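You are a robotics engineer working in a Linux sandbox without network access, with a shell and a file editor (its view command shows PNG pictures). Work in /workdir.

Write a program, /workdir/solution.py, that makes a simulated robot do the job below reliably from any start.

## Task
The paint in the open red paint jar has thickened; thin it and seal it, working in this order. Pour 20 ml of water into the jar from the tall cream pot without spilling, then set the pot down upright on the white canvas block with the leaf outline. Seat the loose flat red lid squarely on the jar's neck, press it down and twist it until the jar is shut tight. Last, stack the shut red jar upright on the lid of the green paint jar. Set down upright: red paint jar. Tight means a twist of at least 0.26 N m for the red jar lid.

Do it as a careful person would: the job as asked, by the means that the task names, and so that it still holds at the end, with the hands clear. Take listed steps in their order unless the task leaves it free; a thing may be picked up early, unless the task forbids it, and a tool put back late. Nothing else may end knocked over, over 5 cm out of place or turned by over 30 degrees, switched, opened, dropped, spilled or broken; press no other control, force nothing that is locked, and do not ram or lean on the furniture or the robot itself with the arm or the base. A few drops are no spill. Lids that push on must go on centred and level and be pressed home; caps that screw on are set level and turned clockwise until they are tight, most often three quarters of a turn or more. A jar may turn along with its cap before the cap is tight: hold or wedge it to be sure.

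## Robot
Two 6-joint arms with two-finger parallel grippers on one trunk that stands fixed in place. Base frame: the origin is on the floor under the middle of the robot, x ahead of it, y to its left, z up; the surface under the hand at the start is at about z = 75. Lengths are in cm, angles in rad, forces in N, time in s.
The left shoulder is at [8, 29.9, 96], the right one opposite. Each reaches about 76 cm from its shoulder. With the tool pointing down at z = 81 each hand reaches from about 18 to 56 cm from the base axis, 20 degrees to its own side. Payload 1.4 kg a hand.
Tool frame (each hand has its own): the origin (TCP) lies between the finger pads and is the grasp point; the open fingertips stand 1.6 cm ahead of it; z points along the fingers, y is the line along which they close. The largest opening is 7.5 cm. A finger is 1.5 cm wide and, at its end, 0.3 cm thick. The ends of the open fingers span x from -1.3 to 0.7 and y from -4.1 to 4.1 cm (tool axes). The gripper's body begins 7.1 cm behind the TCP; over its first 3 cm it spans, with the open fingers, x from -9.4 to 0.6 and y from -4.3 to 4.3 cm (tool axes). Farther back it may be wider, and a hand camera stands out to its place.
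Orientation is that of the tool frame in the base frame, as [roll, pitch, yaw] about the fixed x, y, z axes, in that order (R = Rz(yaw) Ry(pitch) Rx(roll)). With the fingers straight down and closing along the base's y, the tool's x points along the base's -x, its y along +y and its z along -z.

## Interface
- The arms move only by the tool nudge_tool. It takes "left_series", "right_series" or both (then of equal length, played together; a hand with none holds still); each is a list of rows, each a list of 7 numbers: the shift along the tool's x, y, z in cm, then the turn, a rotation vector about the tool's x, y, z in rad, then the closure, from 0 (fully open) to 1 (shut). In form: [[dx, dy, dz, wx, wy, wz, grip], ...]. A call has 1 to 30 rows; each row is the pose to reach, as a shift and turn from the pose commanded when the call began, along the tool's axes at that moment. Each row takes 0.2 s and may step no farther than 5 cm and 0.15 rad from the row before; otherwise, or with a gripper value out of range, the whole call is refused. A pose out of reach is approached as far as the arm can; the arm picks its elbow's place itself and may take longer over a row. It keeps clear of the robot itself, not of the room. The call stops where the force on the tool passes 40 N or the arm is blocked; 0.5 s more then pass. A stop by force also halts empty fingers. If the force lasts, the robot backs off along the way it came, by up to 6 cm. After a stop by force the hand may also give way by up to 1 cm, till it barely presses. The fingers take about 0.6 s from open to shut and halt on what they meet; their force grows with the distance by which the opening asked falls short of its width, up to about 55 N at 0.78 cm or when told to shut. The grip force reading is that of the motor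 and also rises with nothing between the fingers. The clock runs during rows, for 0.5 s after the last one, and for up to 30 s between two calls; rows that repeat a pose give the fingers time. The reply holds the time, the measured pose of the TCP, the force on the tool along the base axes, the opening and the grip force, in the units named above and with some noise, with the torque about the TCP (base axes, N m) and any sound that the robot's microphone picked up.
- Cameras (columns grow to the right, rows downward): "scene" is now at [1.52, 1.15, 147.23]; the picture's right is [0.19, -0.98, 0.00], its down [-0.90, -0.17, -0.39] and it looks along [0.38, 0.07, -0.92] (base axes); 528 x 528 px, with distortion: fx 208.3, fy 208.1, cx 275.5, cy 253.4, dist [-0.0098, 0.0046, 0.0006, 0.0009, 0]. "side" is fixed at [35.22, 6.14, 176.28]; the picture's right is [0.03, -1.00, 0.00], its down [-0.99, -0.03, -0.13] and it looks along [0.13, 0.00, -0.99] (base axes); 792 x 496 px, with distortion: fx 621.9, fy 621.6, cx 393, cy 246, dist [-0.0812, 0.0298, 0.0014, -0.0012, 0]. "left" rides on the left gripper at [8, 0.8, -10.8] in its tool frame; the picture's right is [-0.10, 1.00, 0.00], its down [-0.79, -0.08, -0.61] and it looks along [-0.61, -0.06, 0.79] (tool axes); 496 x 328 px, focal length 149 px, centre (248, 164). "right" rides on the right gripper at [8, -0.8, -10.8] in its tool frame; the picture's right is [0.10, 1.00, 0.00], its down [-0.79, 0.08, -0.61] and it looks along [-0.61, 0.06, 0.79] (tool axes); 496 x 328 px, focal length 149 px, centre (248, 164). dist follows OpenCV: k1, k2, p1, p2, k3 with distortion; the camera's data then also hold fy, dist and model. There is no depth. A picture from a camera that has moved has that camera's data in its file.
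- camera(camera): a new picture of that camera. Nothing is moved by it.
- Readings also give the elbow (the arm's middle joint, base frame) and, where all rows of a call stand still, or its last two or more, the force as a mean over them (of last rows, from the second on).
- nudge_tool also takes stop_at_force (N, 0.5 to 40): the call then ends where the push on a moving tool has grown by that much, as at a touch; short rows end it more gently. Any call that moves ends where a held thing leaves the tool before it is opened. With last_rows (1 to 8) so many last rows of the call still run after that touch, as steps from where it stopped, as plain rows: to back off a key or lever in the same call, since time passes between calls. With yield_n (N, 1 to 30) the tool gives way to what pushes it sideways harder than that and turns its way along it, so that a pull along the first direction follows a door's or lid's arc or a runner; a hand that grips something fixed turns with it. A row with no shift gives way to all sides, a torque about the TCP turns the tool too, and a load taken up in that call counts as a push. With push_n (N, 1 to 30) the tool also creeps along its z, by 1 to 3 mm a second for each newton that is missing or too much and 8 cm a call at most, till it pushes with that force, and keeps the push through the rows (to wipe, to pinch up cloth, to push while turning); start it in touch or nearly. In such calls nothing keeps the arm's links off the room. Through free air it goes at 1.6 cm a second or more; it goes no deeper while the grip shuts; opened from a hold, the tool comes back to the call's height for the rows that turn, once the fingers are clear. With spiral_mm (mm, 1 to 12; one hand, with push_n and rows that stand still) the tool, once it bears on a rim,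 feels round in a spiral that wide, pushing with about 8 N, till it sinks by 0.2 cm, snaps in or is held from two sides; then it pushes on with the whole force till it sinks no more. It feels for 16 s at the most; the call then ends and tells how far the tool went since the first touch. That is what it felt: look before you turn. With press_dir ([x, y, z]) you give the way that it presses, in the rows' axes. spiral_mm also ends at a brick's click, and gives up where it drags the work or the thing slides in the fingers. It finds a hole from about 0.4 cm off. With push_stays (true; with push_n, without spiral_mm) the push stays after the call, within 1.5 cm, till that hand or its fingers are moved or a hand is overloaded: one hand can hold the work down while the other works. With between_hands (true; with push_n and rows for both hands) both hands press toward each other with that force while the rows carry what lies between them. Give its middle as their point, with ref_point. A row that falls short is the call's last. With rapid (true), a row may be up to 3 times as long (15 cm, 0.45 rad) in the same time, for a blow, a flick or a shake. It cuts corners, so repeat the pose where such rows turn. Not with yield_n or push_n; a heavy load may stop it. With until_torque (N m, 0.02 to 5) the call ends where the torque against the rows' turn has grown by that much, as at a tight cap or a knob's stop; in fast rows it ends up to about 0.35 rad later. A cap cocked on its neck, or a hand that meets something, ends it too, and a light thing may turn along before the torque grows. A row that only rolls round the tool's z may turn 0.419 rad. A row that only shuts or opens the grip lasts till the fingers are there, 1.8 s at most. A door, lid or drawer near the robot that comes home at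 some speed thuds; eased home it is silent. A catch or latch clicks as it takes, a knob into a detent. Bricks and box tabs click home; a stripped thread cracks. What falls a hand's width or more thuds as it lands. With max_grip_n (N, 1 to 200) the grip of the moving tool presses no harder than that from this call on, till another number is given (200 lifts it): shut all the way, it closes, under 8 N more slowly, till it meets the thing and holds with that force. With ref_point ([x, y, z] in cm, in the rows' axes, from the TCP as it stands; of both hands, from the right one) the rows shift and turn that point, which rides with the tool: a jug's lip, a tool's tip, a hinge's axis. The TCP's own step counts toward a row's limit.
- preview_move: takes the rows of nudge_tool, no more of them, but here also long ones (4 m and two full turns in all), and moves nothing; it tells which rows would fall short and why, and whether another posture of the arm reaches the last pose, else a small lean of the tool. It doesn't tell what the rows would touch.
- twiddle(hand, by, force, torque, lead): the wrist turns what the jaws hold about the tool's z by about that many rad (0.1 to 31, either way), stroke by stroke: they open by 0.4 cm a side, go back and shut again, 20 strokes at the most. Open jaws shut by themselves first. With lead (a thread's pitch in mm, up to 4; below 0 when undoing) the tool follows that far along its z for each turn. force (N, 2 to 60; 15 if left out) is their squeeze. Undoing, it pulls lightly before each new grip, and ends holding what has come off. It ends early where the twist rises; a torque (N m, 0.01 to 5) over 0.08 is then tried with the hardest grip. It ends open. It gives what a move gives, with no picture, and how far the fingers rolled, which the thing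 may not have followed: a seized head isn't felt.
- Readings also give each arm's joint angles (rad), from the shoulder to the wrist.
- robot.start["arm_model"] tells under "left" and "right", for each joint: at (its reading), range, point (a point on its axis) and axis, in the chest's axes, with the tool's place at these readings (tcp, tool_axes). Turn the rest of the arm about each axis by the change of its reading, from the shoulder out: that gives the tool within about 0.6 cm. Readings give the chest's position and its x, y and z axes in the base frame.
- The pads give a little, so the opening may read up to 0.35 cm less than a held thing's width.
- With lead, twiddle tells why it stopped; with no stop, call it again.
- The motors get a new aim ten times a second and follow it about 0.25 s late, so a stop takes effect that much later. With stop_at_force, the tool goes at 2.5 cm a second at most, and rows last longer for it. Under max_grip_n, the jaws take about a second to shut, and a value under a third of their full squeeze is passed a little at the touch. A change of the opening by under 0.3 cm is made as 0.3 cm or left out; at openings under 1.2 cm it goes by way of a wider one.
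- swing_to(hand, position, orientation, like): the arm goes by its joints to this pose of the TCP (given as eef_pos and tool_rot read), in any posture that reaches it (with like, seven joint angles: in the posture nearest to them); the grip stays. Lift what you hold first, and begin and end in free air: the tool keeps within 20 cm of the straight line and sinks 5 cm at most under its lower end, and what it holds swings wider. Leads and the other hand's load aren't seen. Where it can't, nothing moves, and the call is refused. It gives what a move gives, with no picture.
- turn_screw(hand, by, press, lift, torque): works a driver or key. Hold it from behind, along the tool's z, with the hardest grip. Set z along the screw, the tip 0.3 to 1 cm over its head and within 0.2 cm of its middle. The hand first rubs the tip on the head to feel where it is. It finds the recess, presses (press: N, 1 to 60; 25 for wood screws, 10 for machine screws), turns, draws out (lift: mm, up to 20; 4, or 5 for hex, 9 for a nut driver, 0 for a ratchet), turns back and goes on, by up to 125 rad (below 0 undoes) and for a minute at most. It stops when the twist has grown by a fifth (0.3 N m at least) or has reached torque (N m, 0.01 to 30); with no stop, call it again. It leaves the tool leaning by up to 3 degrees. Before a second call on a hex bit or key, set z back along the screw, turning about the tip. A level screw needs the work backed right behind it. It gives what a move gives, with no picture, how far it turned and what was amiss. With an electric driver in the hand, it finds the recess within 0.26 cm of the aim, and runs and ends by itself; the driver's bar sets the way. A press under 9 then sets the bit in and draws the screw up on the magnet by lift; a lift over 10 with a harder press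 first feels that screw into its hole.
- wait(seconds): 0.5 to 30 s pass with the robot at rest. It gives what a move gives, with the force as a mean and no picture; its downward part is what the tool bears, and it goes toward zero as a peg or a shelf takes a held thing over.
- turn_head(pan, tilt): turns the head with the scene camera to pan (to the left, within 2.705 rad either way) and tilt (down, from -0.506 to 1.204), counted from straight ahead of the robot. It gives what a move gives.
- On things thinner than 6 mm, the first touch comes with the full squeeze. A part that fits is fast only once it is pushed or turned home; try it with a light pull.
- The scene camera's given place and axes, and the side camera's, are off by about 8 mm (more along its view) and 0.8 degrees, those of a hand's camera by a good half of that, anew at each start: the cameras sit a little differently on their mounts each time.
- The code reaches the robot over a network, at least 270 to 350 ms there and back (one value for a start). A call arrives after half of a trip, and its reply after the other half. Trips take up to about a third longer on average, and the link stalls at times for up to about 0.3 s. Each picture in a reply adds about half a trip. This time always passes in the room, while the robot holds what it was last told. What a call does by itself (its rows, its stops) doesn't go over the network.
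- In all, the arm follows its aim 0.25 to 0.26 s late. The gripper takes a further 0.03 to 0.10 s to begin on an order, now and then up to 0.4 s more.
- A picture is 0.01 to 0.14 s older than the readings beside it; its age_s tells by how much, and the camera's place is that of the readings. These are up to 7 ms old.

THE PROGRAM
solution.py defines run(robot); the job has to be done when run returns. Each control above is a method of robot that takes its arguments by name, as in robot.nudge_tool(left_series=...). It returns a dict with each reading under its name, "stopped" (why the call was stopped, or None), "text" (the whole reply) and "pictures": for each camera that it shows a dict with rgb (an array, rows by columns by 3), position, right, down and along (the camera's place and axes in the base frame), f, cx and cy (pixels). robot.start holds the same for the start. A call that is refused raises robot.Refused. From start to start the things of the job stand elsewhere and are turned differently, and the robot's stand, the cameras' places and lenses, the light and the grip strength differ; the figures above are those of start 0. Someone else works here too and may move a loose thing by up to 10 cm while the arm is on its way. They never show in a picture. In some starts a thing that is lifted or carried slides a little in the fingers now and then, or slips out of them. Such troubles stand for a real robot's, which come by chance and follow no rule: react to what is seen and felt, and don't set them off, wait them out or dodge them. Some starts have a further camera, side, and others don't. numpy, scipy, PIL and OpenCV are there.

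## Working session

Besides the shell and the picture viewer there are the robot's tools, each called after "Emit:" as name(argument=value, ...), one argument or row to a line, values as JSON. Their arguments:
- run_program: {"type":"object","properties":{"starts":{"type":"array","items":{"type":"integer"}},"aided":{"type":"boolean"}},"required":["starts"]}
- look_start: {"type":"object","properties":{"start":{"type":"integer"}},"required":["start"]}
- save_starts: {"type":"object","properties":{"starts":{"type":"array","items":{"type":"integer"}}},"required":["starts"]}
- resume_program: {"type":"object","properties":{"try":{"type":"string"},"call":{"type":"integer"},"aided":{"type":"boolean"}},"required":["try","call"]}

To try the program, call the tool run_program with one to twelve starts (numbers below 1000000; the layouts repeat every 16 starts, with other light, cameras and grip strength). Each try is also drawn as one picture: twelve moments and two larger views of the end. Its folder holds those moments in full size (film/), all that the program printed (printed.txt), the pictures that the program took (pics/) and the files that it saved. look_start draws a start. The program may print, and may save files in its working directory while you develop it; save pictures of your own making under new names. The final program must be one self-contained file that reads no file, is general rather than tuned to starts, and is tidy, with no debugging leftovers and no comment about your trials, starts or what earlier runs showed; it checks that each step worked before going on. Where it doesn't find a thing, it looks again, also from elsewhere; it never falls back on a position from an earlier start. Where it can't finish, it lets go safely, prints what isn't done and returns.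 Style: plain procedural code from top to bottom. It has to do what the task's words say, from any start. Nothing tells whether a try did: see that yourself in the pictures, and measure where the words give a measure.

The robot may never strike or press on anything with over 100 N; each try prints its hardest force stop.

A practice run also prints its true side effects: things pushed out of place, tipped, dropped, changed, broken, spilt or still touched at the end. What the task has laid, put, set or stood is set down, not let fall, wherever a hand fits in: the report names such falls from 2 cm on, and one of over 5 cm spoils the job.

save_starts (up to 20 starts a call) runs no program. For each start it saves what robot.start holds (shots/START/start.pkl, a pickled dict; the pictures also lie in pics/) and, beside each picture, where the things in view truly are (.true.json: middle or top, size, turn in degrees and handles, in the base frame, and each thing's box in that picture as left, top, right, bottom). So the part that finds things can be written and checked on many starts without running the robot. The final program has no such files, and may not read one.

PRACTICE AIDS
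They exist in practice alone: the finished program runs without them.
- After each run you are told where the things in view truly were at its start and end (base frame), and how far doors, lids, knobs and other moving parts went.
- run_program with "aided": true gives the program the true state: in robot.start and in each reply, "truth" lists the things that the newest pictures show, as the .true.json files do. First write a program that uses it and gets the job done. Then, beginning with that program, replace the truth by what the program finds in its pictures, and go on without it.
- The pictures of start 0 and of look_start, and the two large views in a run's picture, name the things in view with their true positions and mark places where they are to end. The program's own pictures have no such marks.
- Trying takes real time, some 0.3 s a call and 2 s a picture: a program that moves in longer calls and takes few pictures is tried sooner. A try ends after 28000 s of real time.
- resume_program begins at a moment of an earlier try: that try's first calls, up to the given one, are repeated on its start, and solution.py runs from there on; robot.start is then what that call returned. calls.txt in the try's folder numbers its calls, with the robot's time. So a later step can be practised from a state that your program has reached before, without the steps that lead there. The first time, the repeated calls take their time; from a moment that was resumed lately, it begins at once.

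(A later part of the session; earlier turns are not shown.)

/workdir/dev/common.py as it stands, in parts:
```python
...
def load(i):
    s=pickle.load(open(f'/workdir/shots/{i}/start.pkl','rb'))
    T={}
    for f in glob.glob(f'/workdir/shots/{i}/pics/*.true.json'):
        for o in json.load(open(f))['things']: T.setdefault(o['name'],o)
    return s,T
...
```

Emit:
run_program(
  starts=[716,717,718,719,720,721,722,723,724,725,726,727],
)

```text
start 716: the program ran to its end; ended at 624 s after 307 calls; force stops 0; side effects: none; picture: runs/063_start716/film.png
truly, at the start (base frame, cm): brush pot middle [31.9, -29.8, 80.0], turned 38.0 degrees; red paint jar middle [46.6, -4.5, 78.0], turned 93.0 degrees; leaf canvas block middle [20.4, -44.3, 75.8], turned -178.0 degrees; green paint jar middle [42.8, -32.2, 78.0], turned -90.0 degrees; green jar lid middle [42.8, -32.2, 80.6], turned -90.0 degrees; red jar lid middle [33.6, -11.7, 75.7], turned 135.0 degrees; yellow jar lid middle [49.0, -40.1, 80.6], turned -81.0 degrees; yellow paint jar middle [49.0, -40.1, 78.0], turned -81.0 degrees; juice cup middle [30.2, -59.9, 79.9], turned 135.0 degrees
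truly, at the end (base frame, cm): brush pot middle [22.8, -45.6, 81.6], turned -113.0 degrees; red paint jar middle [42.9, -32.2, 84.3], turned -44.0 degrees; leaf canvas block middle [20.4, -44.4, 75.8], turned -178.0 degrees; green paint jar middle [42.8, -32.2, 78.0], turned -90.0 degrees; red jar lid middle [42.9, -32.2, 87.0], turned -85.0 degrees; juice cup middle [30.2, -59.9, 79.9], turned 135.0 degrees; green jar lid middle [42.8, -32.2, 80.6], turned -90.0 degrees; green bottle cap middle [30.2, -73.4, 103.3], turned 113.0 degrees; yellow jar lid middle [49.0, -40.1, 80.6], turned -81.0 degrees; water bottle middle [30.2, -73.4, 89.4], turned 113.0 degrees; yellow paint jar middle [49.0, -40.1, 78.0], turned -81.0 degrees
truly, parts that move: bottle side tripod leg turns from 0 (shut) to 72 (open) degrees: -0 at the start, -0 to -0 on the way, -0 at the end; camera swivel turns from -90 (shut) to 90 (open) degrees: -0 at the start, -0 to -0 on the way, -0 at the end; camera head turns from -30 (shut) to 30 (open) degrees: -0 at the start, -0 to -0 on the way, -0 at the end
calibration: 91 pairs of pictures agree within 0.53 px
poured 19 ml
the lid is tight: 0.76 N m read
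done

start 717: the program ran to its end; ended at 622 s after 301 calls; force stops 0; side effects: none; picture: runs/063_start717/film.png
truly, at the start (base frame, cm): brush pot middle [40.4, -11.2, 80.0], turned -41.0 degrees; red paint jar middle [37.1, 8.5, 78.0], turned -173.0 degrees; leaf canvas block middle [34.2, -31.2, 75.8], turned 76.0 degrees; green paint jar middle [58.0, -9.3, 78.0], turned -45.0 degrees; red jar lid middle [37.0, -1.3, 75.7], turned 180.0 degrees; green jar lid middle [58.0, -9.3, 80.6], turned -45.0 degrees
truly, at the end (base frame, cm): brush pot middle [34.5, -31.4, 81.6], turned -65.0 degrees; red paint jar middle [58.0, -9.3, 84.3], turned 25.0 degrees; leaf canvas block middle [34.2, -31.2, 75.8], turned 76.0 degrees; green paint jar middle [58.0, -9.3, 78.0], turned -45.0 degrees; sponge middle [58.0, 57.0, 76.6]
truly, parts that move: bottle side tripod leg turns from 0 (shut) to 72 (open) degrees: -0 at the start, -0 to -0 on the way, -0 at the end
calibration: 88 pairs of pictures agree within 0.52 px
poured 22 ml
the lid is tight: 0.77 N m read
done

start 718: the program ran to its end; ended at 821 s after 404 calls; force stops 0; side effects: none; picture: runs/063_start718/film.png
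truly, at the start (base frame, cm): brush pot middle [32.0, 7.7, 80.0], turned 104.0 degrees; red paint jar middle [43.8, 24.2, 78.0], turned -61.0 degrees; leaf canvas block middle [41.8, -18.3, 75.8], turned -36.0 degrees; green paint jar middle [53.0, 11.0, 78.0], turned -45.0 degrees; red jar lid middle [32.0, 19.0, 75.7], turned 180.0 degrees; green jar lid middle [53.0, 11.0, 80.6], turned -45.0 degrees; yellow jar lid middle [63.0, 9.8, 80.6], turned -36.0 degrees
truly, at the end (base frame, cm): brush pot middle [42.0, -18.0, 81.6], turned 53.0 degrees; red paint jar middle [53.1, 11.1, 84.3], turned -35.0 degrees; leaf canvas block middle [41.8, -18.3, 75.8], turned -36.0 degrees; green paint jar middle [53.0, 11.0, 78.0], turned -45.0 degrees; sponge middle [53.0, 57.0, 76.6]
truly, parts that move: bottle side tripod leg turns from 0 (shut) to 72 (open) degrees: -0 at the start, -0 to -0 on the way, -0 at the end
calibration: 91 pairs of pictures agree within 0.51 px
the pot has slid by 0.8 cm between the fingers
poured 20 ml
the lid is tight: 0.84 N m read
the red jar slipped from the left hand
done

start 719: the program ran to its end; ended at 660 s after 336 calls; force stops 0; side effects: none; picture: runs/063_start719/film.png
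truly, at the start (base frame, cm): brush pot middle [40.3, -5.9, 80.0], turned 102.0 degrees; red paint jar middle [48.9, 38.1, 78.0], turned -134.0 degrees; leaf canvas block middle [46.4, -21.8, 75.8], turned 88.0 degrees; green paint jar middle [58.0, 11.4, 78.0], turned -45.0 degrees; red jar lid middle [37.0, 19.4, 75.7], turned -180.0 degrees; juice cup middle [68.6, -16.0, 79.9], turned 180.0 degrees; green jar lid middle [58.0, 11.4, 80.6], turned -45.0 degrees; water bottle middle [78.2, -25.6, 89.4], turned 158.0 degrees; green bottle cap middle [78.2, -25.6, 103.3], turned 158.0 degrees; bottle side tripod leg middle [77.2, -43.8, 76.3], turned to -0.0 degrees (shut 0.0, open 72.0); camera swivel middle [80.1, -47.0, 92.4], turned to -0.0 degrees (shut -90.0, open 90.0); stick camera middle [80.1, -47.1, 83.7], turned 158.0 degrees; camera head middle [80.1, -47.0, 94.7], turned to -0.0 degrees (shut -30.0, open 30.0); framed basket painting middle [65.7, -64.2, 101.9], turned 144.0 degrees
truly, at the end (base frame, cm): brush pot middle [48.1, -21.7, 81.6], turned 58.0 degrees; red paint jar middle [57.8, 11.5, 84.3], turned -127.0 degrees; leaf canvas block middle [46.4, -21.8, 75.8], turned 88.0 degrees; green paint jar middle [58.0, 11.4, 78.0], turned -45.0 degrees
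truly, parts that move: bottle side tripod leg turns from 0 (shut) to 72 (open) degrees: -0 at the start, -0 to -0 on the way, -0 at the end; camera swivel turns from -90 (shut) to 90 (open) degrees: -0 at the start, -0 to -0 on the way, -0 at the end; camera head turns from -30 (shut) to 30 (open) degrees: -0 at the start, -0 to -0 on the way, -0 at the end; ink pad lid turns from 0 (shut) to 175 (open) degrees: 175 at the start, 175 to 175 on the way, 175 at the end
calibration: 89 pairs of pictures agree within 0.52 px
poured 20 ml
the lid is tight: 0.88 N m read
done

start 720: the program ran to its end; ended at 820 s after 409 calls; force stops 0; side effects: none; picture: runs/063_start720/film.png
truly, at the start (base frame, cm): brush pot middle [50.1, 9.2, 80.0], turned -2.0 degrees; red paint jar middle [53.0, 31.9, 78.0], turned -171.0 degrees; leaf canvas block middle [42.8, -15.1, 75.8], turned 84.0 degrees; green paint jar middle [63.0, 11.8, 78.0], turned -45.0 degrees; red jar lid middle [42.0, 19.8, 75.7], turned -180.0 degrees; juice cup middle [73.6, -16.0, 79.9], turned 180.0 degrees; green jar lid middle [63.0, 11.8, 80.6], turned -45.0 degrees; water bottle middle [83.2, -25.6, 89.4], turned 158.0 degrees
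truly, at the end (base frame, cm): brush pot middle [43.4, -15.3, 81.6], turned -39.0 degrees; red paint jar middle [63.3, 11.8, 84.3], turned -141.0 degrees; leaf canvas block middle [42.8, -15.1, 75.8], turned 84.0 degrees; green paint jar middle [63.0, 11.8, 78.0], turned -45.0 degrees
calibration: 91 pairs of pictures agree within 0.56 px
the pot has slid by 3.9 cm between the fingers
the left arm fell short
poured 20 ml
the lid is tight: 0.63 N m read
done

start 721: the program ran to its end; ended at 638 s after 341 calls; force stops 0; side effects: none; picture: runs/063_start721/film.png
truly, at the start (base frame, cm): brush pot middle [30.3, -20.0, 80.0], turned -130.0 degrees; red paint jar middle [41.3, -1.4, 78.0], turned 88.0 degrees; leaf canvas block middle [18.9, -45.2, 75.8], turned -122.0 degrees; green paint jar middle [37.4, -27.5, 78.0], turned -90.0 degrees; green jar lid middle [37.4, -27.5, 80.6], turned -90.0 degrees; yellow jar lid middle [43.6, -35.4, 80.6], turned -81.0 degrees; yellow paint jar middle [43.6, -35.4, 78.0], turned -81.0 degrees; red jar lid middle [28.2, -7.0, 75.7], turned 135.0 degrees; juice cup middle [37.2, -59.9, 79.9], turned 135.0 degrees
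truly, at the end (base frame, cm): brush pot middle [18.2, -48.4, 81.6], turned 129.0 degrees; red paint jar middle [37.3, -27.7, 84.3], turned -179.0 degrees; leaf canvas block middle [18.9, -45.2, 75.8], turned -122.0 degrees; green paint jar middle [37.4, -27.5, 78.0], turned -90.0 degrees; red jar lid middle [37.3, -27.7, 87.0], turned 65.0 degrees; green jar lid middle [37.4, -27.5, 80.6], turned -90.0 degrees; juice cup middle [37.2, -59.9, 79.9], turned 135.0 degrees; yellow jar lid middle [43.6, -35.4, 80.6], turned -81.0 degrees; yellow paint jar middle [43.6, -35.4, 78.0], turned -81.0 degrees; green bottle cap middle [37.2, -73.4, 103.3], turned 113.0 degrees; water bottle middle [37.2, -73.4, 89.4], turned 113.0 degrees
truly, parts that move: bottle side tripod leg turns from 0 (shut) to 72 (open) degrees: -0 at the start, -0 to -0 on the way, -0 at the end; camera swivel turns from -90 (shut) to 90 (open) degrees: -0 at the start, -0 to -0 on the way, -0 at the end; camera head turns from -30 (shut) to 30 (open) degrees: -0 at the start, -0 to -0 on the way, -0 at the end; front tripod leg turns from 0 (shut) to 72 (open) degrees: -0 at the start, -0 to -0 on the way, -0 at the end
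calibration: 91 pairs of pictures agree within 0.50 px
poured 20 ml
the lid is tight: 0.76 N m read
done

start 722: the program ran to its end; ended at 803 s after 406 calls; force stops 0; side effects: none; picture: runs/063_start722/film.png
truly, at the start (base frame, cm): brush pot middle [43.5, -4.1, 80.0], turned 79.0 degrees; red paint jar middle [46.0, 14.7, 78.0], turned -15.0 degrees; leaf canvas block middle [39.4, -16.4, 75.8], turned -179.0 degrees; green paint jar middle [61.8, -3.0, 78.0], turned -45.0 degrees; red jar lid middle [40.8, 5.0, 75.7], turned 180.0 degrees; green jar lid middle [61.8, -3.0, 80.6], turned -45.0 degrees; framed basket painting middle [60.6, -74.3, 101.9], turned 144.0 degrees
truly, at the end (base frame, cm): brush pot middle [39.9, -16.1, 81.6], turned 119.0 degrees; red paint jar middle [61.7, -3.2, 84.3], turned -180.0 degrees; leaf canvas block middle [39.4, -16.4, 75.8], turned -179.0 degrees; green paint jar middle [61.8, -3.0, 78.0], turned -45.0 degrees; sponge middle [53.0, 52.0, 76.6]
calibration: 88 pairs of pictures agree within 0.59 px
poured 20 ml
the lid is tight: 0.73 N m read
done

start 723: the program ran to its end; ended at 649 s after 323 calls; force stops 0; side effects: none; picture: runs/063_start723/film.png
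truly, at the start (base frame, cm): brush pot middle [40.4, 2.7, 80.0], turned -126.0 degrees; red paint jar middle [38.9, 24.0, 78.0], turned 12.0 degrees; leaf canvas block middle [40.0, -16.9, 75.8], turned -168.0 degrees; green paint jar middle [59.6, 7.0, 78.0], turned -45.0 degrees; red jar lid middle [38.6, 15.0, 75.7], turned 180.0 degrees; green jar lid middle [59.6, 7.0, 80.6], turned -45.0 degrees; juice cup middle [63.6, -16.0, 79.9], turned 180.0 degrees
truly, at the end (base frame, cm): brush pot middle [40.5, -16.8, 81.6], turned -116.0 degrees; red paint jar middle [59.6, 6.9, 84.3], turned -163.0 degrees; leaf canvas block middle [40.0, -16.9, 75.8], turned -168.0 degrees; green paint jar middle [59.6, 7.0, 78.0], turned -45.0 degrees; sponge middle [53.0, 62.0, 76.6]; framed basket painting middle [60.6, -64.3, 101.9], turned 144.0 degrees
truly, parts that move: bottle side tripod leg turns from 0 (shut) to 72 (open) degrees: -0 at the start, -0 to -0 on the way, -0 at the end; camera swivel turns from -90 (shut) to 90 (open) degrees: -0 at the start, -0 to -0 on the way, -0 at the end; camera head turns from -30 (shut) to 30 (open) degrees: -0 at the start, -0 to -0 on the way, -0 at the end
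calibration: 91 pairs of pictures agree within 0.51 px
poured 20 ml
the lid is tight: 0.64 N m read
done

start 724: the program ran to its end; ended at 966 s after 471 calls; force stops 0; side effects: none; picture: runs/063_start724/film.png
truly, at the start (base frame, cm): brush pot middle [50.0, -11.3, 80.0], turned 180.0 degrees; red paint jar middle [50.8, -2.9, 78.0], turned -106.0 degrees; leaf canvas block middle [52.6, -31.5, 75.8], turned 122.0 degrees; green paint jar middle [63.0, -5.3, 78.0], turned -45.0 degrees; red jar lid middle [42.0, 2.7, 75.7], turned 180.0 degrees; green jar lid middle [63.0, -5.3, 80.6], turned -45.0 degrees
truly, at the end (base frame, cm): brush pot middle [53.9, -31.5, 81.6], turned 156.0 degrees; red paint jar middle [63.2, -5.3, 84.3], turned 97.0 degrees; leaf canvas block middle [52.6, -31.5, 75.8], turned 122.0 degrees; green paint jar middle [63.0, -5.3, 78.0], turned -45.0 degrees
truly, parts that move: bottle side tripod leg turns from 0 (shut) to 72 (open) degrees: -0 at the start, -0 to -0 on the way, -0 at the end; camera swivel turns from -90 (shut) to 90 (open) degrees: -0 at the start, -0 to -0 on the way, -0 at the end; camera head turns from -30 (shut) to 30 (open) degrees: -0 at the start, -0 to -0 on the way, -0 at the end
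calibration: 91 pairs of pictures agree within 0.63 px
the pot has slid by 3.0 cm between the fingers
the pot has slid by 0.7 cm between the fingers
poured 20 ml
the lid is tight: 0.80 N m read
done

start 725: the program ran to its end; ended at 713 s after 351 calls; force stops 0; side effects: none; picture: runs/063_start725/film.png
truly, at the start (base frame, cm): brush pot middle [43.2, -9.7, 80.0], turned 160.0 degrees; red paint jar middle [46.5, 13.8, 78.0], turned -79.0 degrees; leaf canvas block middle [49.4, -25.4, 75.8], turned -2.0 degrees; green paint jar middle [67.8, -3.0, 78.0], turned -45.0 degrees; red jar lid middle [46.8, 5.0, 75.7], turned 180.0 degrees
truly, at the end (base frame, cm): brush pot middle [49.2, -25.4, 81.6], turned 140.0 degrees; red paint jar middle [68.7, -2.6, 84.3], turned -50.0 degrees; leaf canvas block middle [49.4, -25.4, 75.8], turned -2.0 degrees; green paint jar middle [67.8, -3.0, 78.0], turned -45.0 degrees; sponge middle [58.0, 52.0, 76.6]
truly, parts that move: bottle side tripod leg turns from 0 (shut) to 72 (open) degrees: -0 at the start, -0 to -0 on the way, -0 at the end; camera swivel turns from -90 (shut) to 90 (open) degrees: -0 at the start, -0 to -0 on the way, -0 at the end; camera head turns from -30 (shut) to 30 (open) degrees: -0 at the start, -0 to -0 on the way, -0 at the end
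calibration: 87 pairs of pictures agree within 0.54 px
poured 25 ml
the level shows 25 ml instead of 20 ml
the lid is tight: 0.71 N m read
done

start 726: the program ran to its end; ended at 664 s after 316 calls; force stops 0; side effects: none; picture: runs/063_start726/film.png
truly, at the start (base frame, cm): brush pot middle [41.8, 7.5, 80.0], turned -167.0 degrees; red paint jar middle [49.6, 34.4, 78.0], turned 130.0 degrees; leaf canvas block middle [46.1, -13.1, 75.8], turned 37.0 degrees; green paint jar middle [58.0, 12.2, 78.0], turned -45.0 degrees; red jar lid middle [37.0, 20.2, 75.7], turned -180.0 degrees; juice cup middle [68.6, -21.0, 79.9], turned 180.0 degrees; water bottle middle [78.2, -30.6, 89.4], turned 158.0 degrees; green bottle cap middle [78.2, -30.6, 103.3], turned 158.0 degrees; green jar lid middle [58.0, 12.2, 80.6], turned -45.0 degrees; bottle side tripod leg middle [77.2, -48.8, 76.3], turned to -0.0 degrees (shut 0.0, open 72.0)
truly, at the end (base frame, cm): brush pot middle [46.2, -12.8, 81.6], turned -157.0 degrees; red paint jar middle [57.9, 12.1, 84.3], turned -90.0 degrees; leaf canvas block middle [46.1, -13.1, 75.8], turned 37.0 degrees; green paint jar middle [58.0, 12.2, 78.0], turned -45.0 degrees; sponge middle [58.0, 57.0, 76.6]
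truly, parts that move: bottle side tripod leg turns from 0 (shut) to 72 (open) degrees: -0 at the start, -0 to -0 on the way, -0 at the end; ink pad lid turns from 0 (shut) to 175 (open) degrees: 175 at the start, 175 to 175 on the way, 175 at the end
calibration: 91 pairs of pictures agree within 0.54 px
the pot slipped from the left hand
poured 19 ml
the lid is tight: 0.73 N m read
done

start 727: the program ran to its end; ended at 637 s after 323 calls; force stops 0; side effects: none; picture: runs/063_start727/film.png
truly, at the start (base frame, cm): brush pot middle [47.6, -19.7, 80.0], turned 22.0 degrees; red paint jar middle [43.5, 7.5, 78.0], turned 51.0 degrees; leaf canvas block middle [37.4, -36.8, 75.8], turned -58.0 degrees; green paint jar middle [58.0, -10.7, 78.0], turned -45.0 degrees; red jar lid middle [37.0, -2.7, 75.7], turned 180.0 degrees; green jar lid middle [58.0, -10.7, 80.6], turned -45.0 degrees; juice cup middle [68.6, -21.0, 79.9], turned 180.0 degrees; yellow jar lid middle [68.0, -11.9, 80.6], turned -36.0 degrees
truly, at the end (base frame, cm): brush pot middle [37.4, -37.0, 81.6], turned -90.0 degrees; red paint jar middle [57.9, -10.7, 84.3], turned 135.0 degrees; leaf canvas block middle [37.4, -36.8, 75.8], turned -58.0 degrees; green paint jar middle [58.0, -10.7, 78.0], turned -45.0 degrees; sponge middle [58.0, 57.0, 76.6]
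truly, parts that move: bottle side tripod leg turns from 0 (shut) to 72 (open) degrees: -0 at the start, -0 to -0 on the way, -0 at the end; camera swivel turns from -90 (shut) to 90 (open) degrees: -0 at the start, -0 to -0 on the way, -0 at the end; camera head turns from -30 (shut) to 30 (open) degrees: -0 at the start, -0 to -0 on the way, -0 at the end
calibration: 91 pairs of pictures agree within 0.58 px
poured 22 ml
the lid is tight: 0.70 N m read
done
```

```bash
cd /workdir/dev && cat chk.py && cat t85.py && ls ../runs/063_start725 ../runs/063_start725/pics | head -80
```

```text
# before/after close-ups of the jar, and the last hand picture, of final-build runs
import sys,glob,json,cv2,numpy as np,re
cols=[]
for d in sorted(sum([glob.glob(f'../runs/{a}*') for a in sys.argv[1:]],[])):
    G={}
    for f in sorted(glob.glob(d+'/pics/*_[lr]*.json')):
        G.setdefault((f.split('_')[-1],)+tuple(np.round(np.array(json.load(open(f))['position'])/2)),[]).append(f[:-4]+'png')
    g=max(G.values(),key=len); a,b=[cv2.imread(f) for f in (g[1],g[-1])]
    x=a.astype(float)+8; red=((np.log(x[...,2]/x[...,1])>.45)&(x[...,0]>.7*x[...,1])).astype(np.uint8); red[200:]=0
    n,l,st,c=cv2.connectedComponentsWithStats(cv2.morphologyEx(red,cv2.MORPH_OPEN,np.ones((3,3)))); up=(b[...,2].astype(float)-a[...,2]>15)&(a.max(2)<110); sc=[(st[i,4]>150)*(up&(cv2.dilate((l==i).astype(np.uint8),np.ones((13,3)))>0)&(l!=i)).sum()/st[i,2] for i in range(1,n)]; c=c[1+np.argmax(sc)]+(0,8)
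    ims=[cv2.resize(cv2.getRectSubPix(i,(130,90),tuple(c)),(260,180),interpolation=cv2.INTER_CUBIC)[::-1,::-1].copy() for i in (a,b)]
    ml=re.findall(r'poured (\d+)',open(d+'/printed.txt').read())
    cv2.putText(ims[0],d.split('start')[1],(2,18),0,.6,(255,0,0),2); cv2.putText(ims[1],','.join(ml)+' ml',(2,18),0,.6,(255,0,0),2)
    cols.append(np.vstack(ims))
while len(cols)%6: cols.append(cols[0]*0)
cv2.imwrite('m.png',np.vstack([np.hstack(cols[i:i+6]) for i in range(0,len(cols),6)]))
import sys,re,glob
for f in sorted(sum([glob.glob(f'../runs/{a}*/debug.txt') for a in sys.argv[1:]],[])):
    o=[]; txt=open(f).read()
    for l in txt.splitlines():
        m=re.search(r'early (\S+)',l)
        if m: o.append('end '+m[1]); continue
        m=re.search(r'level \S+ poured (\S+)',l); t=re.search(r'tilt (\S+) is (\S+)',l)
        if m and abs(float(m[1]))>0.9: o.append((f'{t[1][2:]}:' if t else '=')+m[1])
    print(f.split('/')[2][9:],'gap',re.findall(r'gap (\S+)',txt)[-1],'base',re.findall(r'level (\S+) poured',txt)[0],*o,'| touches',txt.count('touch'))
../runs/063_start725:
calls.txt
film
film.png
pics
printed.txt
solution.py

../runs/063_start725/pics:
000_left.json
000_left.png
000_right.json
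000_right.png
000_scene.json
000_scene.png
000_side.json
000_side.png
006_left.json
006_left.png
011_left.json
011_left.png
015_left.json
015_left.png
019_left.json
019_left.png
023_left.json
023_left.png
027_left.json
027_left.png
031_left.json
031_left.png
036_right.json
036_right.png
041_right.json
041_right.png
045_right.json
045_right.png
049_right.json
049_right.png
053_right.json
053_right.png
057_right.json
057_right.png
061_right.json
061_right.png
066_scene.json
066_scene.png
069_scene.json
069_scene.png
073_right.json
073_right.png
078_left.json
078_left.png
082_left.json
082_left.png
086_left.json
086_left.png
116_left.json
116_left.png
119_left.json
119_left.png
124_right.json
124_right.png
129_right.json
129_right.png
131_right.json
131_right.png
135_right.json
135_right.png
138_right.json
138_right.png
145_left.json
145_left.png
146_right.json
146_right.png
149_left.json
149_left.png
163_left.json
163_left.png
167_left.json
```

View /workdir/runs/063_start725/film.png

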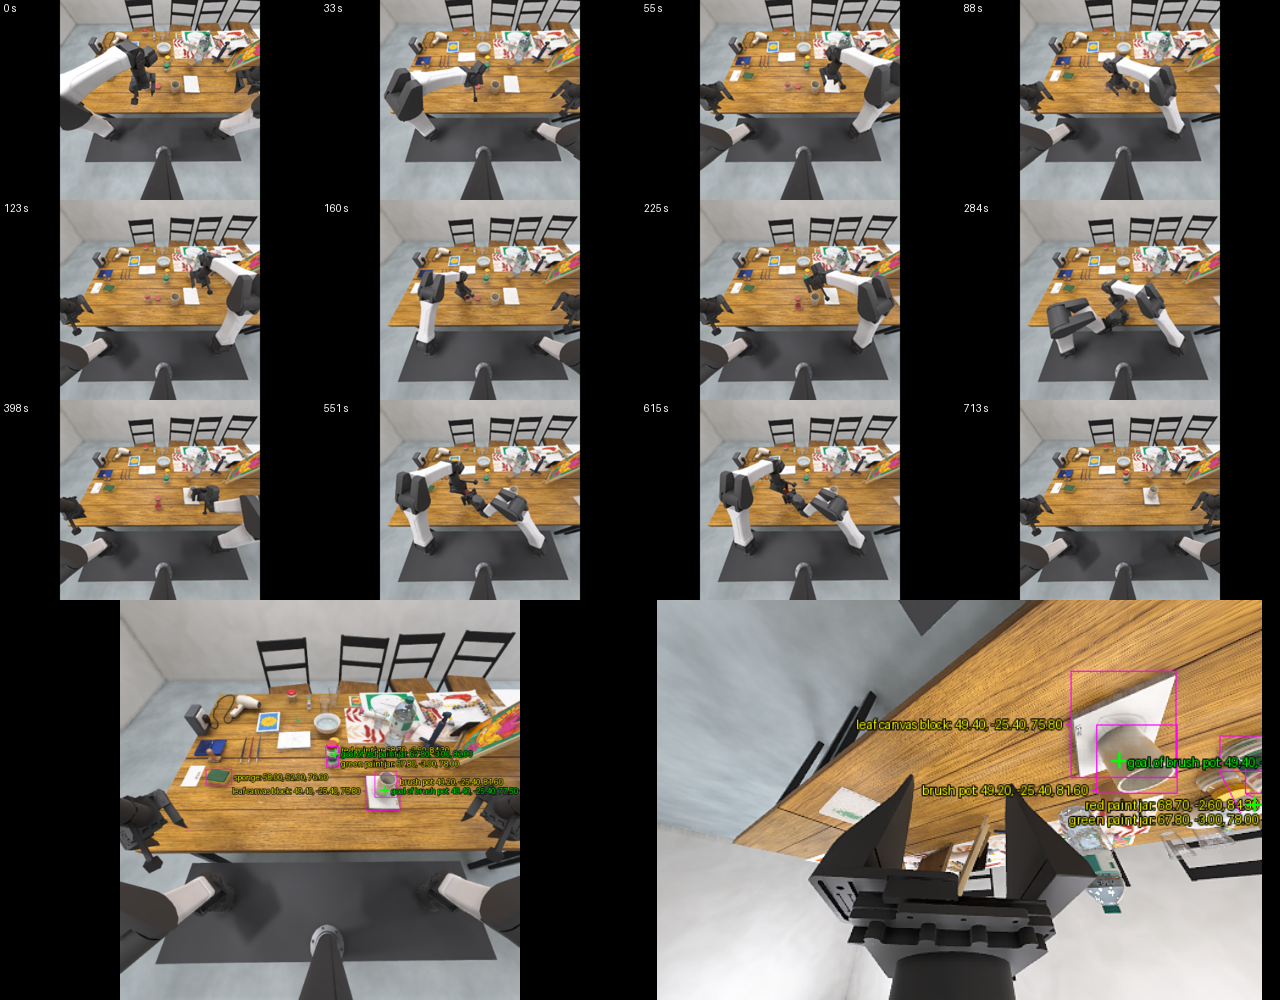

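```bash
cd /workdir/dev && ls ../runs/063_start725/pics/*.png | sed 's/.*\///' | tr '\n' ' '; echo; sed -n 140,215p ../runs/063_start725/calls.txt | cut -c1-150; cat x0.py
```

```text
000_left.png 000_right.png 000_scene.png 000_side.png 006_left.png 011_left.png 015_left.png 019_left.png 023_left.png 027_left.png 031_left.png 036_right.png 041_right.png 045_right.png 049_right.png 053_right.png 057_right.png 061_right.png 066_scene.png 069_scene.png 073_right.png 078_left.png 082_left.png 086_left.png 116_left.png 119_left.png 124_right.png 129_right.png 131_right.png 135_right.png 138_right.png 145_left.png 146_right.png 149_left.png 163_left.png 167_left.png 170_left.png 173_left.png 176_left.png 180_left.png 183_left.png 186_left.png 190_left.png 193_left.png 196_left.png 199_left.png 202_left.png 204_left.png 207_left.png 210_left.png 213_left.png 215_left.png 222_right.png 231_right.png 236_left.png 238_left.png 254_left.png 263_left.png 373_right.png 385_right.png 400_right.png 
140 295.3 s nudge_tool
141 298.6 s wait
142 299.0 s camera
143 300.2 s nudge_tool
144 303.6 s wait
145 304.0 s camera
146 305.3 s nudge_tool
147 308.7 s wait
148 309.0 s camera
149 310.3 s nudge_tool
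150 313.7 s wait
151 314.0 s camera
152 315.2 s nudge_tool
153 318.6 s wait
154 319.0 s camera
155 320.2 s nudge_tool
156 323.6 s wait
157 323.9 s camera
158 325.2 s nudge_tool
159 328.5 s wait
160 328.9 s camera
161 333.9 s wait
162 334.3 s camera
163 335.6 s nudge_tool
164 338.9 s wait
165 339.2 s camera
166 344.3 s wait
167 344.6 s camera
168 345.9 s nudge_tool
169 349.2 s wait
170 349.5 s camera
171 354.6 s wait
172 355.0 s camera
173 356.5 s nudge_tool
174 359.8 s wait
175 360.2 s camera
176 365.2 s wait
177 365.5 s camera
178 370.8 s nudge_tool
179 375.5 s nudge_tool
180 382.4 s nudge_tool
181 385.1 s nudge_tool
182 386.1 s nudge_tool
183 386.5 s camera
184 389.4 s nudge_tool
185 391.9 s nudge_tool
186 393.7 s nudge_tool
187 395.0 s nudge_tool
188 397.9 s nudge_tool
189 400.4 s nudge_tool
190 401.8 s wait
191 402.1 s camera
192 404.2 s nudge_tool
193 407.7 s nudge_tool
194 412.8 s nudge_tool
195 414.2 s wait
196 414.5 s camera
197 416.7 s nudge_tool
198 417.0 s camera
199 419.1 s nudge_tool
200 420.2 s nudge_tool
201 421.2 s nudge_tool
202 422.3 s nudge_tool
203 423.5 s nudge_tool
204 426.0 s nudge_tool
205 427.1 s nudge_tool
206 428.2 s nudge_tool
207 429.2 s nudge_tool
208 430.4 s nudge_tool
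209 432.2 s nudge_tool
210 434.0 s nudge_tool
211 437.8 s nudge_tool
212 439.2 s wait
213 439.6 s camera
214 442.1 s nudge_tool
215 443.5 s nudge_tool

for _t,_n in zip(THINGS,('red jar lid','red paint jar','brush pot','green paint jar','leaf canvas block')): _t.tname=_n
def foot(n):
    o=world.robot.truth[n]; return at_height(o['centre'],o['foot_top_z'][0])
def tr(*things):
    T=world.robot.truth
    if T: print('   ',*[f"{t.name} {T[t.tname]['centre']} y{T[t.tname]['yaw']:.0f} t{T[t.tname]['tilt']} "+str({k:v for k,v in T[t.tname].items() if k not in('size','box','name','centre','yaw','tilt','foot_top_z')} or '') for t in things if t.tname in T])
def st(a,tag=''):
    p,R=forward(a,a.joints); print(tag,a.name[0],pose_of(a),'roll %.3f'%R[2,1],'F',a.force,'T',a.torque,'w',a.opening)
def dump(plan):
    """practice only: empty the pot onto the table, so that the spill report tells what was left"""
    R=plan.pourer; park(mate_of(R))
    for f in sorted(bare_spots(JAR,2),key=lambda f:length(f-at_height(pose_of(R),75))):
        if length(f-JAR.foot)<9: continue
        H,S=choices(HEADINGS,(-.8,0,.8)); T=np.r_[TILTS,1.7]
        m=merits(R,pouring_poses(R.load,f,H[:,None],S[:,None],T),solids(POT),7,R.load)
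        if m.max()>0:
            P=pouring_poses(R.load,f,H[m.argmax()],S[m.argmax()],T); travel(R,P[0]); glide(R,*P[1:],speed=14); pause(4); return
```

```bash
cd /workdir/dev && python3 chk.py 063; python3 t85.py 062 060 059 058 2>&1 | cut -c1-220
```

```text
100 gap 0.02 base 1.83 200:-1.0 320:3.3 340:8.6 360:11.9 375:14.1 end 14.2 end 14.2 385:14.4 end 15.9 end 16.0 395:15.9 end 16.9 end 16.8 400:16.5 end 18.1 end 18.1 405:18.0 end 18.7 end 18.9 410:18.8 =18.4 | touches 0
101 gap 0.22 base 1.77 300:3.7 320:9.5 340:6.7 360:16.6 end 14.9 end 15.6 365:13.9 end 18.2 end 17.3 375:16.5 end 17.1 end 16.6 380:17.9 end 16.5 end 17.7 385:16.2 end 19.1 end 20.6 390:21.5 =20.4 | touches 0
102 gap -0.03 base 1.79 360:6.1 380:10.0 400:14.5 end 15.3 end 16.0 410:16.1 end 16.4 end 16.1 415:16.3 end 15.8 end 15.9 420:16.0 end 16.2 end 16.3 425:16.5 end 18.0 end 18.2 430:18.0 end 19.0 end 17.9 435:19.0 =21.6 | 
103 gap 0.18 base 1.83 300:3.5 320:5.4 340:7.4 360:15.4 end 13.5 end 13.6 365:13.2 end 13.8 end 13.6 375:13.7 end 14.6 end 14.6 385:14.8 end 22.0 end 18.7 395:18.7 end 19.3 end 19.6 400:19.7 =21.4 | touches 0
104 gap 0.09 base 1.82 300:2.3 320:4.6 340:9.1 360:13.6 end 14.4 end 13.8 370:13.9 end 15.4 end 15.3 380:15.2 end 16.9 end 17.1 385:17.2 end 18.7 end 18.9 390:18.8 end 20.1 end 20.0 395:20.7 =19.4 | touches 0
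105 gap 0.37 base 1.74 380:2.2 400:3.8 420:7.2 440:9.8 460:16.8 end 19.8 end 19.9 465:19.9 =19.5 | touches 0
107 gap 0.41 base 1.87 360:2.1 380:5.6 400:8.7 420:16.4 end 19.0 end 18.7 425:18.7 end 18.7 end 18.5 430:18.5 end 18.5 end 18.0 435:18.0 end 18.1 end 18.3 440:18.2 end 17.8 end 17.4 445:17.8 end 17.6 end 17.8 450:17.8 en
98 gap 0.34 base 1.87 280:3.4 300:5.3 320:8.0 340:17.3 end 14.1 end 13.9 345:13.9 end 15.2 end 15.2 355:14.8 end 17.3 end 17.2 365:17.3 end 25.1 end 21.8 370:21.8 =23.9 | touches 0
400 gap 0.20 base 1.86 400:-1.0 440:3.4 460:4.7 480:7.9 500:12.0 515:18.4 520:20.5 =20.6 end 20.8 | touches 3
401 gap 0.32 base 1.73 360:4.0 380:7.2 400:9.2 420:13.6 430:16.4 435:17.9 440:18.5 =19.8 end 19.7 | touches 2
402 gap -0.17 base 1.84 360:3.4 380:6.7 400:10.2 415:14.4 425:17.8 430:18.4 435:19.7 =20.2 end 21.8 | touches 12
403 gap -0.02 base 1.80 340:6.5 360:3.1 380:10.4 395:17.4 400:17.9 405:16.5 410:17.4 415:17.8 420:19.7 =19.0 end 22.9 | touches 9
404 gap -0.02 base 1.77 340:3.8 360:6.6 380:8.7 400:11.9 415:14.6 425:16.7 430:18.5 =19.2 end 19.3 | touches 3
405 gap -0.16 base 1.78 200:27.8 220:26.8 =26.6 end 0.5 | touches 2
406 gap -0.29 base 1.71 360:4.4 380:10.5 395:15.2 400:15.6 405:16.0 410:17.5 415:19.1 =18.0 420:17.1 425:17.7 430:19.0 =19.2 end 22.5 | touches 11
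411 gap 0.40 base 1.79 360:10.8 375:15.6 380:10.5 395:14.6 405:14.3 415:16.7 420:17.5 425:17.6 430:17.3 435:16.9 440:20.8 =20.7 end 21.3 | touches 4
412 gap -0.01 base 1.74 320:6.0 340:7.9 360:12.5 370:13.4 380:19.0 =16.6 385:16.2 390:17.7 395:18.4 400:18.4 405:21.0 =20.9 end 22.4 | touches 16
413 gap 0.04 base 1.77 340:4.0 360:8.1 380:12.5 390:15.2 395:16.5 400:16.6 405:20.2 =21.5 end 21.9 | touches 2
414 gap -0.04 base 1.84 340:3.8 360:5.6 380:10.8 395:13.9 405:19.0 =18.8 end 18.8 | touches 13
415 gap -0.11 base 1.76 440:1.4 460:9.9 480:16.1 485:13.7 495:13.6 505:16.3 510:16.4 515:17.4 520:16.9 525:18.9 =18.9 end 21.7 | touches 2
496 gap 0.06 base 1.88 280:1.8 300:4.5 320:7.5 340:12.7 350:16.5 355:17.7 360:19.2 =19.0 | touches 15
498 gap 0.07 base 1.85 300:4.3 320:7.0 340:11.6 355:13.5 365:15.9 370:18.8 =19.0 | touches 2
499 gap 0.06 base 1.85 300:3.3 320:6.6 340:11.3 355:12.2 370:16.8 375:18.2 380:19.9 =22.3 | touches 7
500 gap -0.57 base 1.87 380:-1.1 520:2.1 540:8.0 560:14.3 570:20.5 =16.7 575:16.4 580:17.4 585:17.1 590:17.5 595:19.7 =19.9 | touches 7
Traceback (most recent call last):
  File "/workdir/dev/t85.py", line 9, in <module>
    print(f.split('/')[2][9:],'gap',re.findall(r'gap (\S+)',txt)[-1],'base',re.findall(r'level (\S+) poured',txt)[0],*o,'| touches',txt.count('touch'))
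                                    ~~~~~~~~~~~~~~~~~~~~~~~~~~~~^^^^
IndexError: list index out of range
```

View /workdir/dev/m.png

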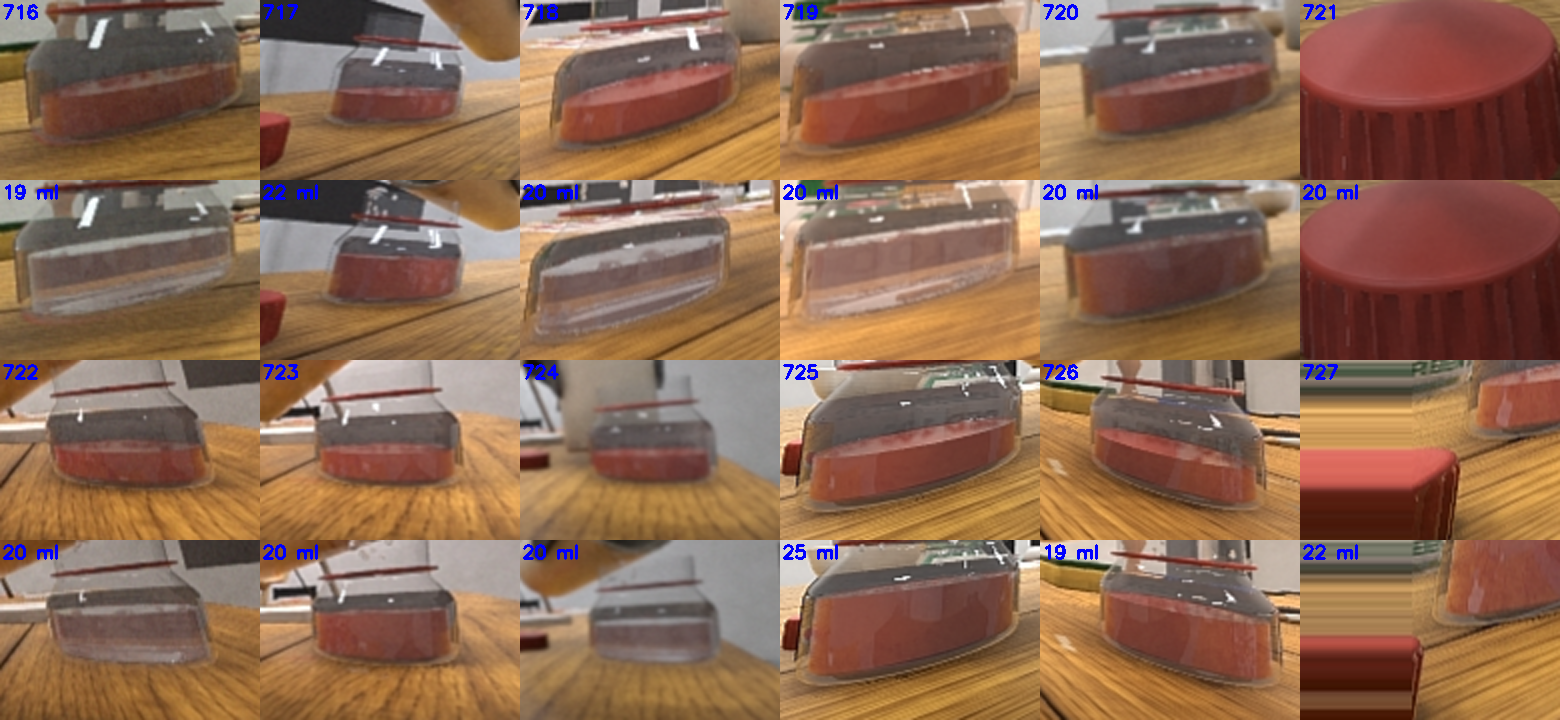

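```bash
cd /workdir/dev && python3 t85.py 062 | cut -c1-260; cat > t95.py <<'E'
import sys,glob,json,cv2,numpy as np
d=sys.argv[1]; names=sys.argv[2].split(',')
ims=[cv2.imread(glob.glob(f'{d}/pics/{n}_*.png')[0]) for n in names]
cv2.imwrite('m2.png',np.hstack([cv2.resize(i,None,fx=1.5,fy=1.5)[::-1,::-1] for i in ims]))
E
python3 t95.py ../runs/063_start725 149,215
```

```text
620 gap -0.03 base 1.75 320:4.7 340:12.3 355:17.1 =17.3 360:18.7 =20.0 | touches 2
621 gap 0.07 base 1.78 280:-1.0 320:6.5 340:12.5 350:13.7 360:17.3 =16.8 365:16.8 =17.1 370:19.7 =18.9 | touches 2
622 gap 0.08 base 1.81 340:5.6 360:9.7 380:14.4 390:16.5 =16.4 395:16.5 =16.6 400:16.5 =16.5 405:23.0 =19.9 | touches 11
623 gap 0.13 base 1.76 300:7.6 320:12.1 335:13.1 345:17.1 =17.0 350:17.0 =16.7 355:18.4 =18.6 | touches 2
624 gap 0.38 base 1.82 320:3.4 340:7.5 360:8.9 380:15.4 =13.2 390:15.5 =15.4 395:15.5 =16.1 400:20.6 =18.2 405:18.1 =18.5 | touches 6
625 gap -0.04 base 1.73 320:7.6 340:11.2 355:13.3 365:14.9 375:16.2 =16.1 380:15.9 =15.9 385:18.9 =18.7 | touches 3
628 gap 0.16 base 1.77 280:3.6 300:9.9 320:13.9 330:16.0 =16.1 335:15.9 =15.8 340:17.0 =16.6 345:18.0 =18.2 350:18.0 =17.9 355:18.9 =19.0 | touches 2
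629 gap -0.07 base 1.87 500:7.2 520:13.6 530:16.1 =16.3 535:16.4 =16.6 540:16.3 =16.4 545:16.5 =16.2 550:18.3 =19.0 | touches 3
631 gap 0.08 base 1.90 340:5.0 360:7.5 380:9.8 400:17.8 =14.2 410:21.4 =18.0 415:18.1 =17.8 420:24.1 =21.7 | touches 2
632 gap -0.04 base 1.84 220:-1.0 320:4.7 340:7.1 360:10.7 375:14.9 385:18.1 =20.2 | touches 13
633 gap 0.41 base 1.80 380:35.9 =19.7 | touches 4
634 gap 0.26 base 1.85 360:5.5 380:6.8 400:13.7 410:12.9 420:14.4 430:16.5 =16.7 435:17.8 =18.0 440:20.3 =20.6 | touches 2
```

View /workdir/dev/m2.png

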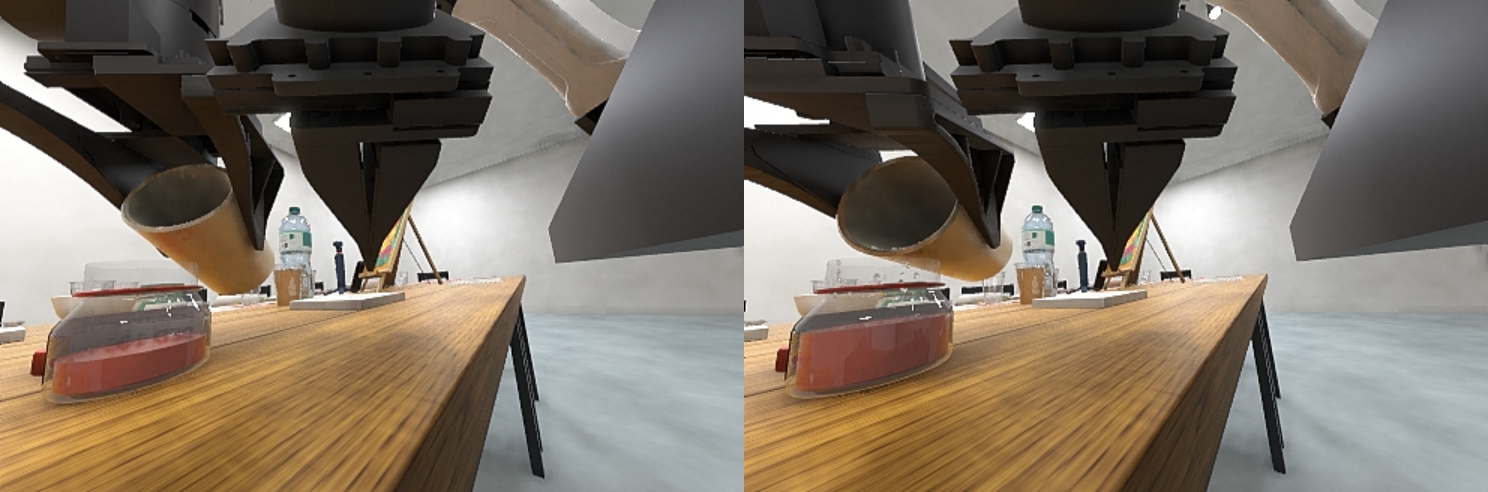

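```bash
cd /workdir/dev && cat > t96.py <<'E'
import sys,glob,json,cv2,numpy as np
from scipy import ndimage
d=sys.argv[1]; a,b=map(int,sys.argv[2:4]); x0,x1,y0,y1=map(int,sys.argv[4:8])
ims=[]
for f in sorted(glob.glob(d+'/pics/*_[lr]*.png')):
    n=int(f.split('/')[-1][:3])
    if a<=n<=b:
        im=cv2.imread(f)[::-1,::-1]; j=json.load(open(f[:-3]+'json'))
        c=cv2.resize(im[y0:y1,x0:x1],None,fx=2,fy=2,interpolation=cv2.INTER_CUBIC).copy(); cv2.putText(c,str(n),(2,18),0,.6,(255,0,0),2); ims.append(c)
        print(n,np.round(j['position'],2))
while len(ims)%6: ims.append(ims[0]*0)
cv2.imwrite('m2.png',np.vstack([np.hstack(ims[i:i+6]) for i in range(0,len(ims),6)]))
E
python3 t96.py ../runs/063_start725 176 215 15 155 130 275; sed -n 108,140p ../runs/063_start725/calls.txt | tr '\n' ';'
```

```text
176 [19.83  8.09 78.8 ]
180 [19.82  8.1  78.79]
183 [19.82  8.11 78.77]
186 [19.81  8.12 78.76]
190 [19.81  8.12 78.75]
193 [19.8   8.12 78.75]
196 [19.8   8.13 78.75]
199 [19.79  8.13 78.74]
202 [19.79  8.13 78.74]
204 [19.79  8.14 78.73]
207 [19.78  8.14 78.73]
210 [19.78  8.14 78.72]
213 [19.79  8.14 78.72]
215 [19.79  8.14 78.72]
108 245.3 s nudge_tool;109 246.6 s nudge_tool;110 248.1 s nudge_tool;111 253.8 s nudge_tool;112 255.6 s wait;113 256.0 s camera;114 256.6 s camera;115 261.6 s nudge_tool;116 263.0 s wait;117 263.4 s camera;118 264.6 s nudge_tool;119 265.7 s nudge_tool;120 266.7 s nudge_tool;121 267.9 s nudge_tool;122 269.0 s nudge_tool;123 270.1 s nudge_tool;124 271.1 s nudge_tool;125 272.2 s nudge_tool;126 273.3 s nudge_tool;127 274.3 s nudge_tool;128 275.4 s nudge_tool;129 278.8 s wait;130 279.1 s camera;131 280.3 s nudge_tool;132 283.7 s wait;133 284.1 s camera;134 285.3 s nudge_tool;135 288.7 s wait;136 289.1 s camera;137 290.4 s nudge_tool;138 293.7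 s wait;139 294.0 s camera;140 295.3 s nudge_tool;
```

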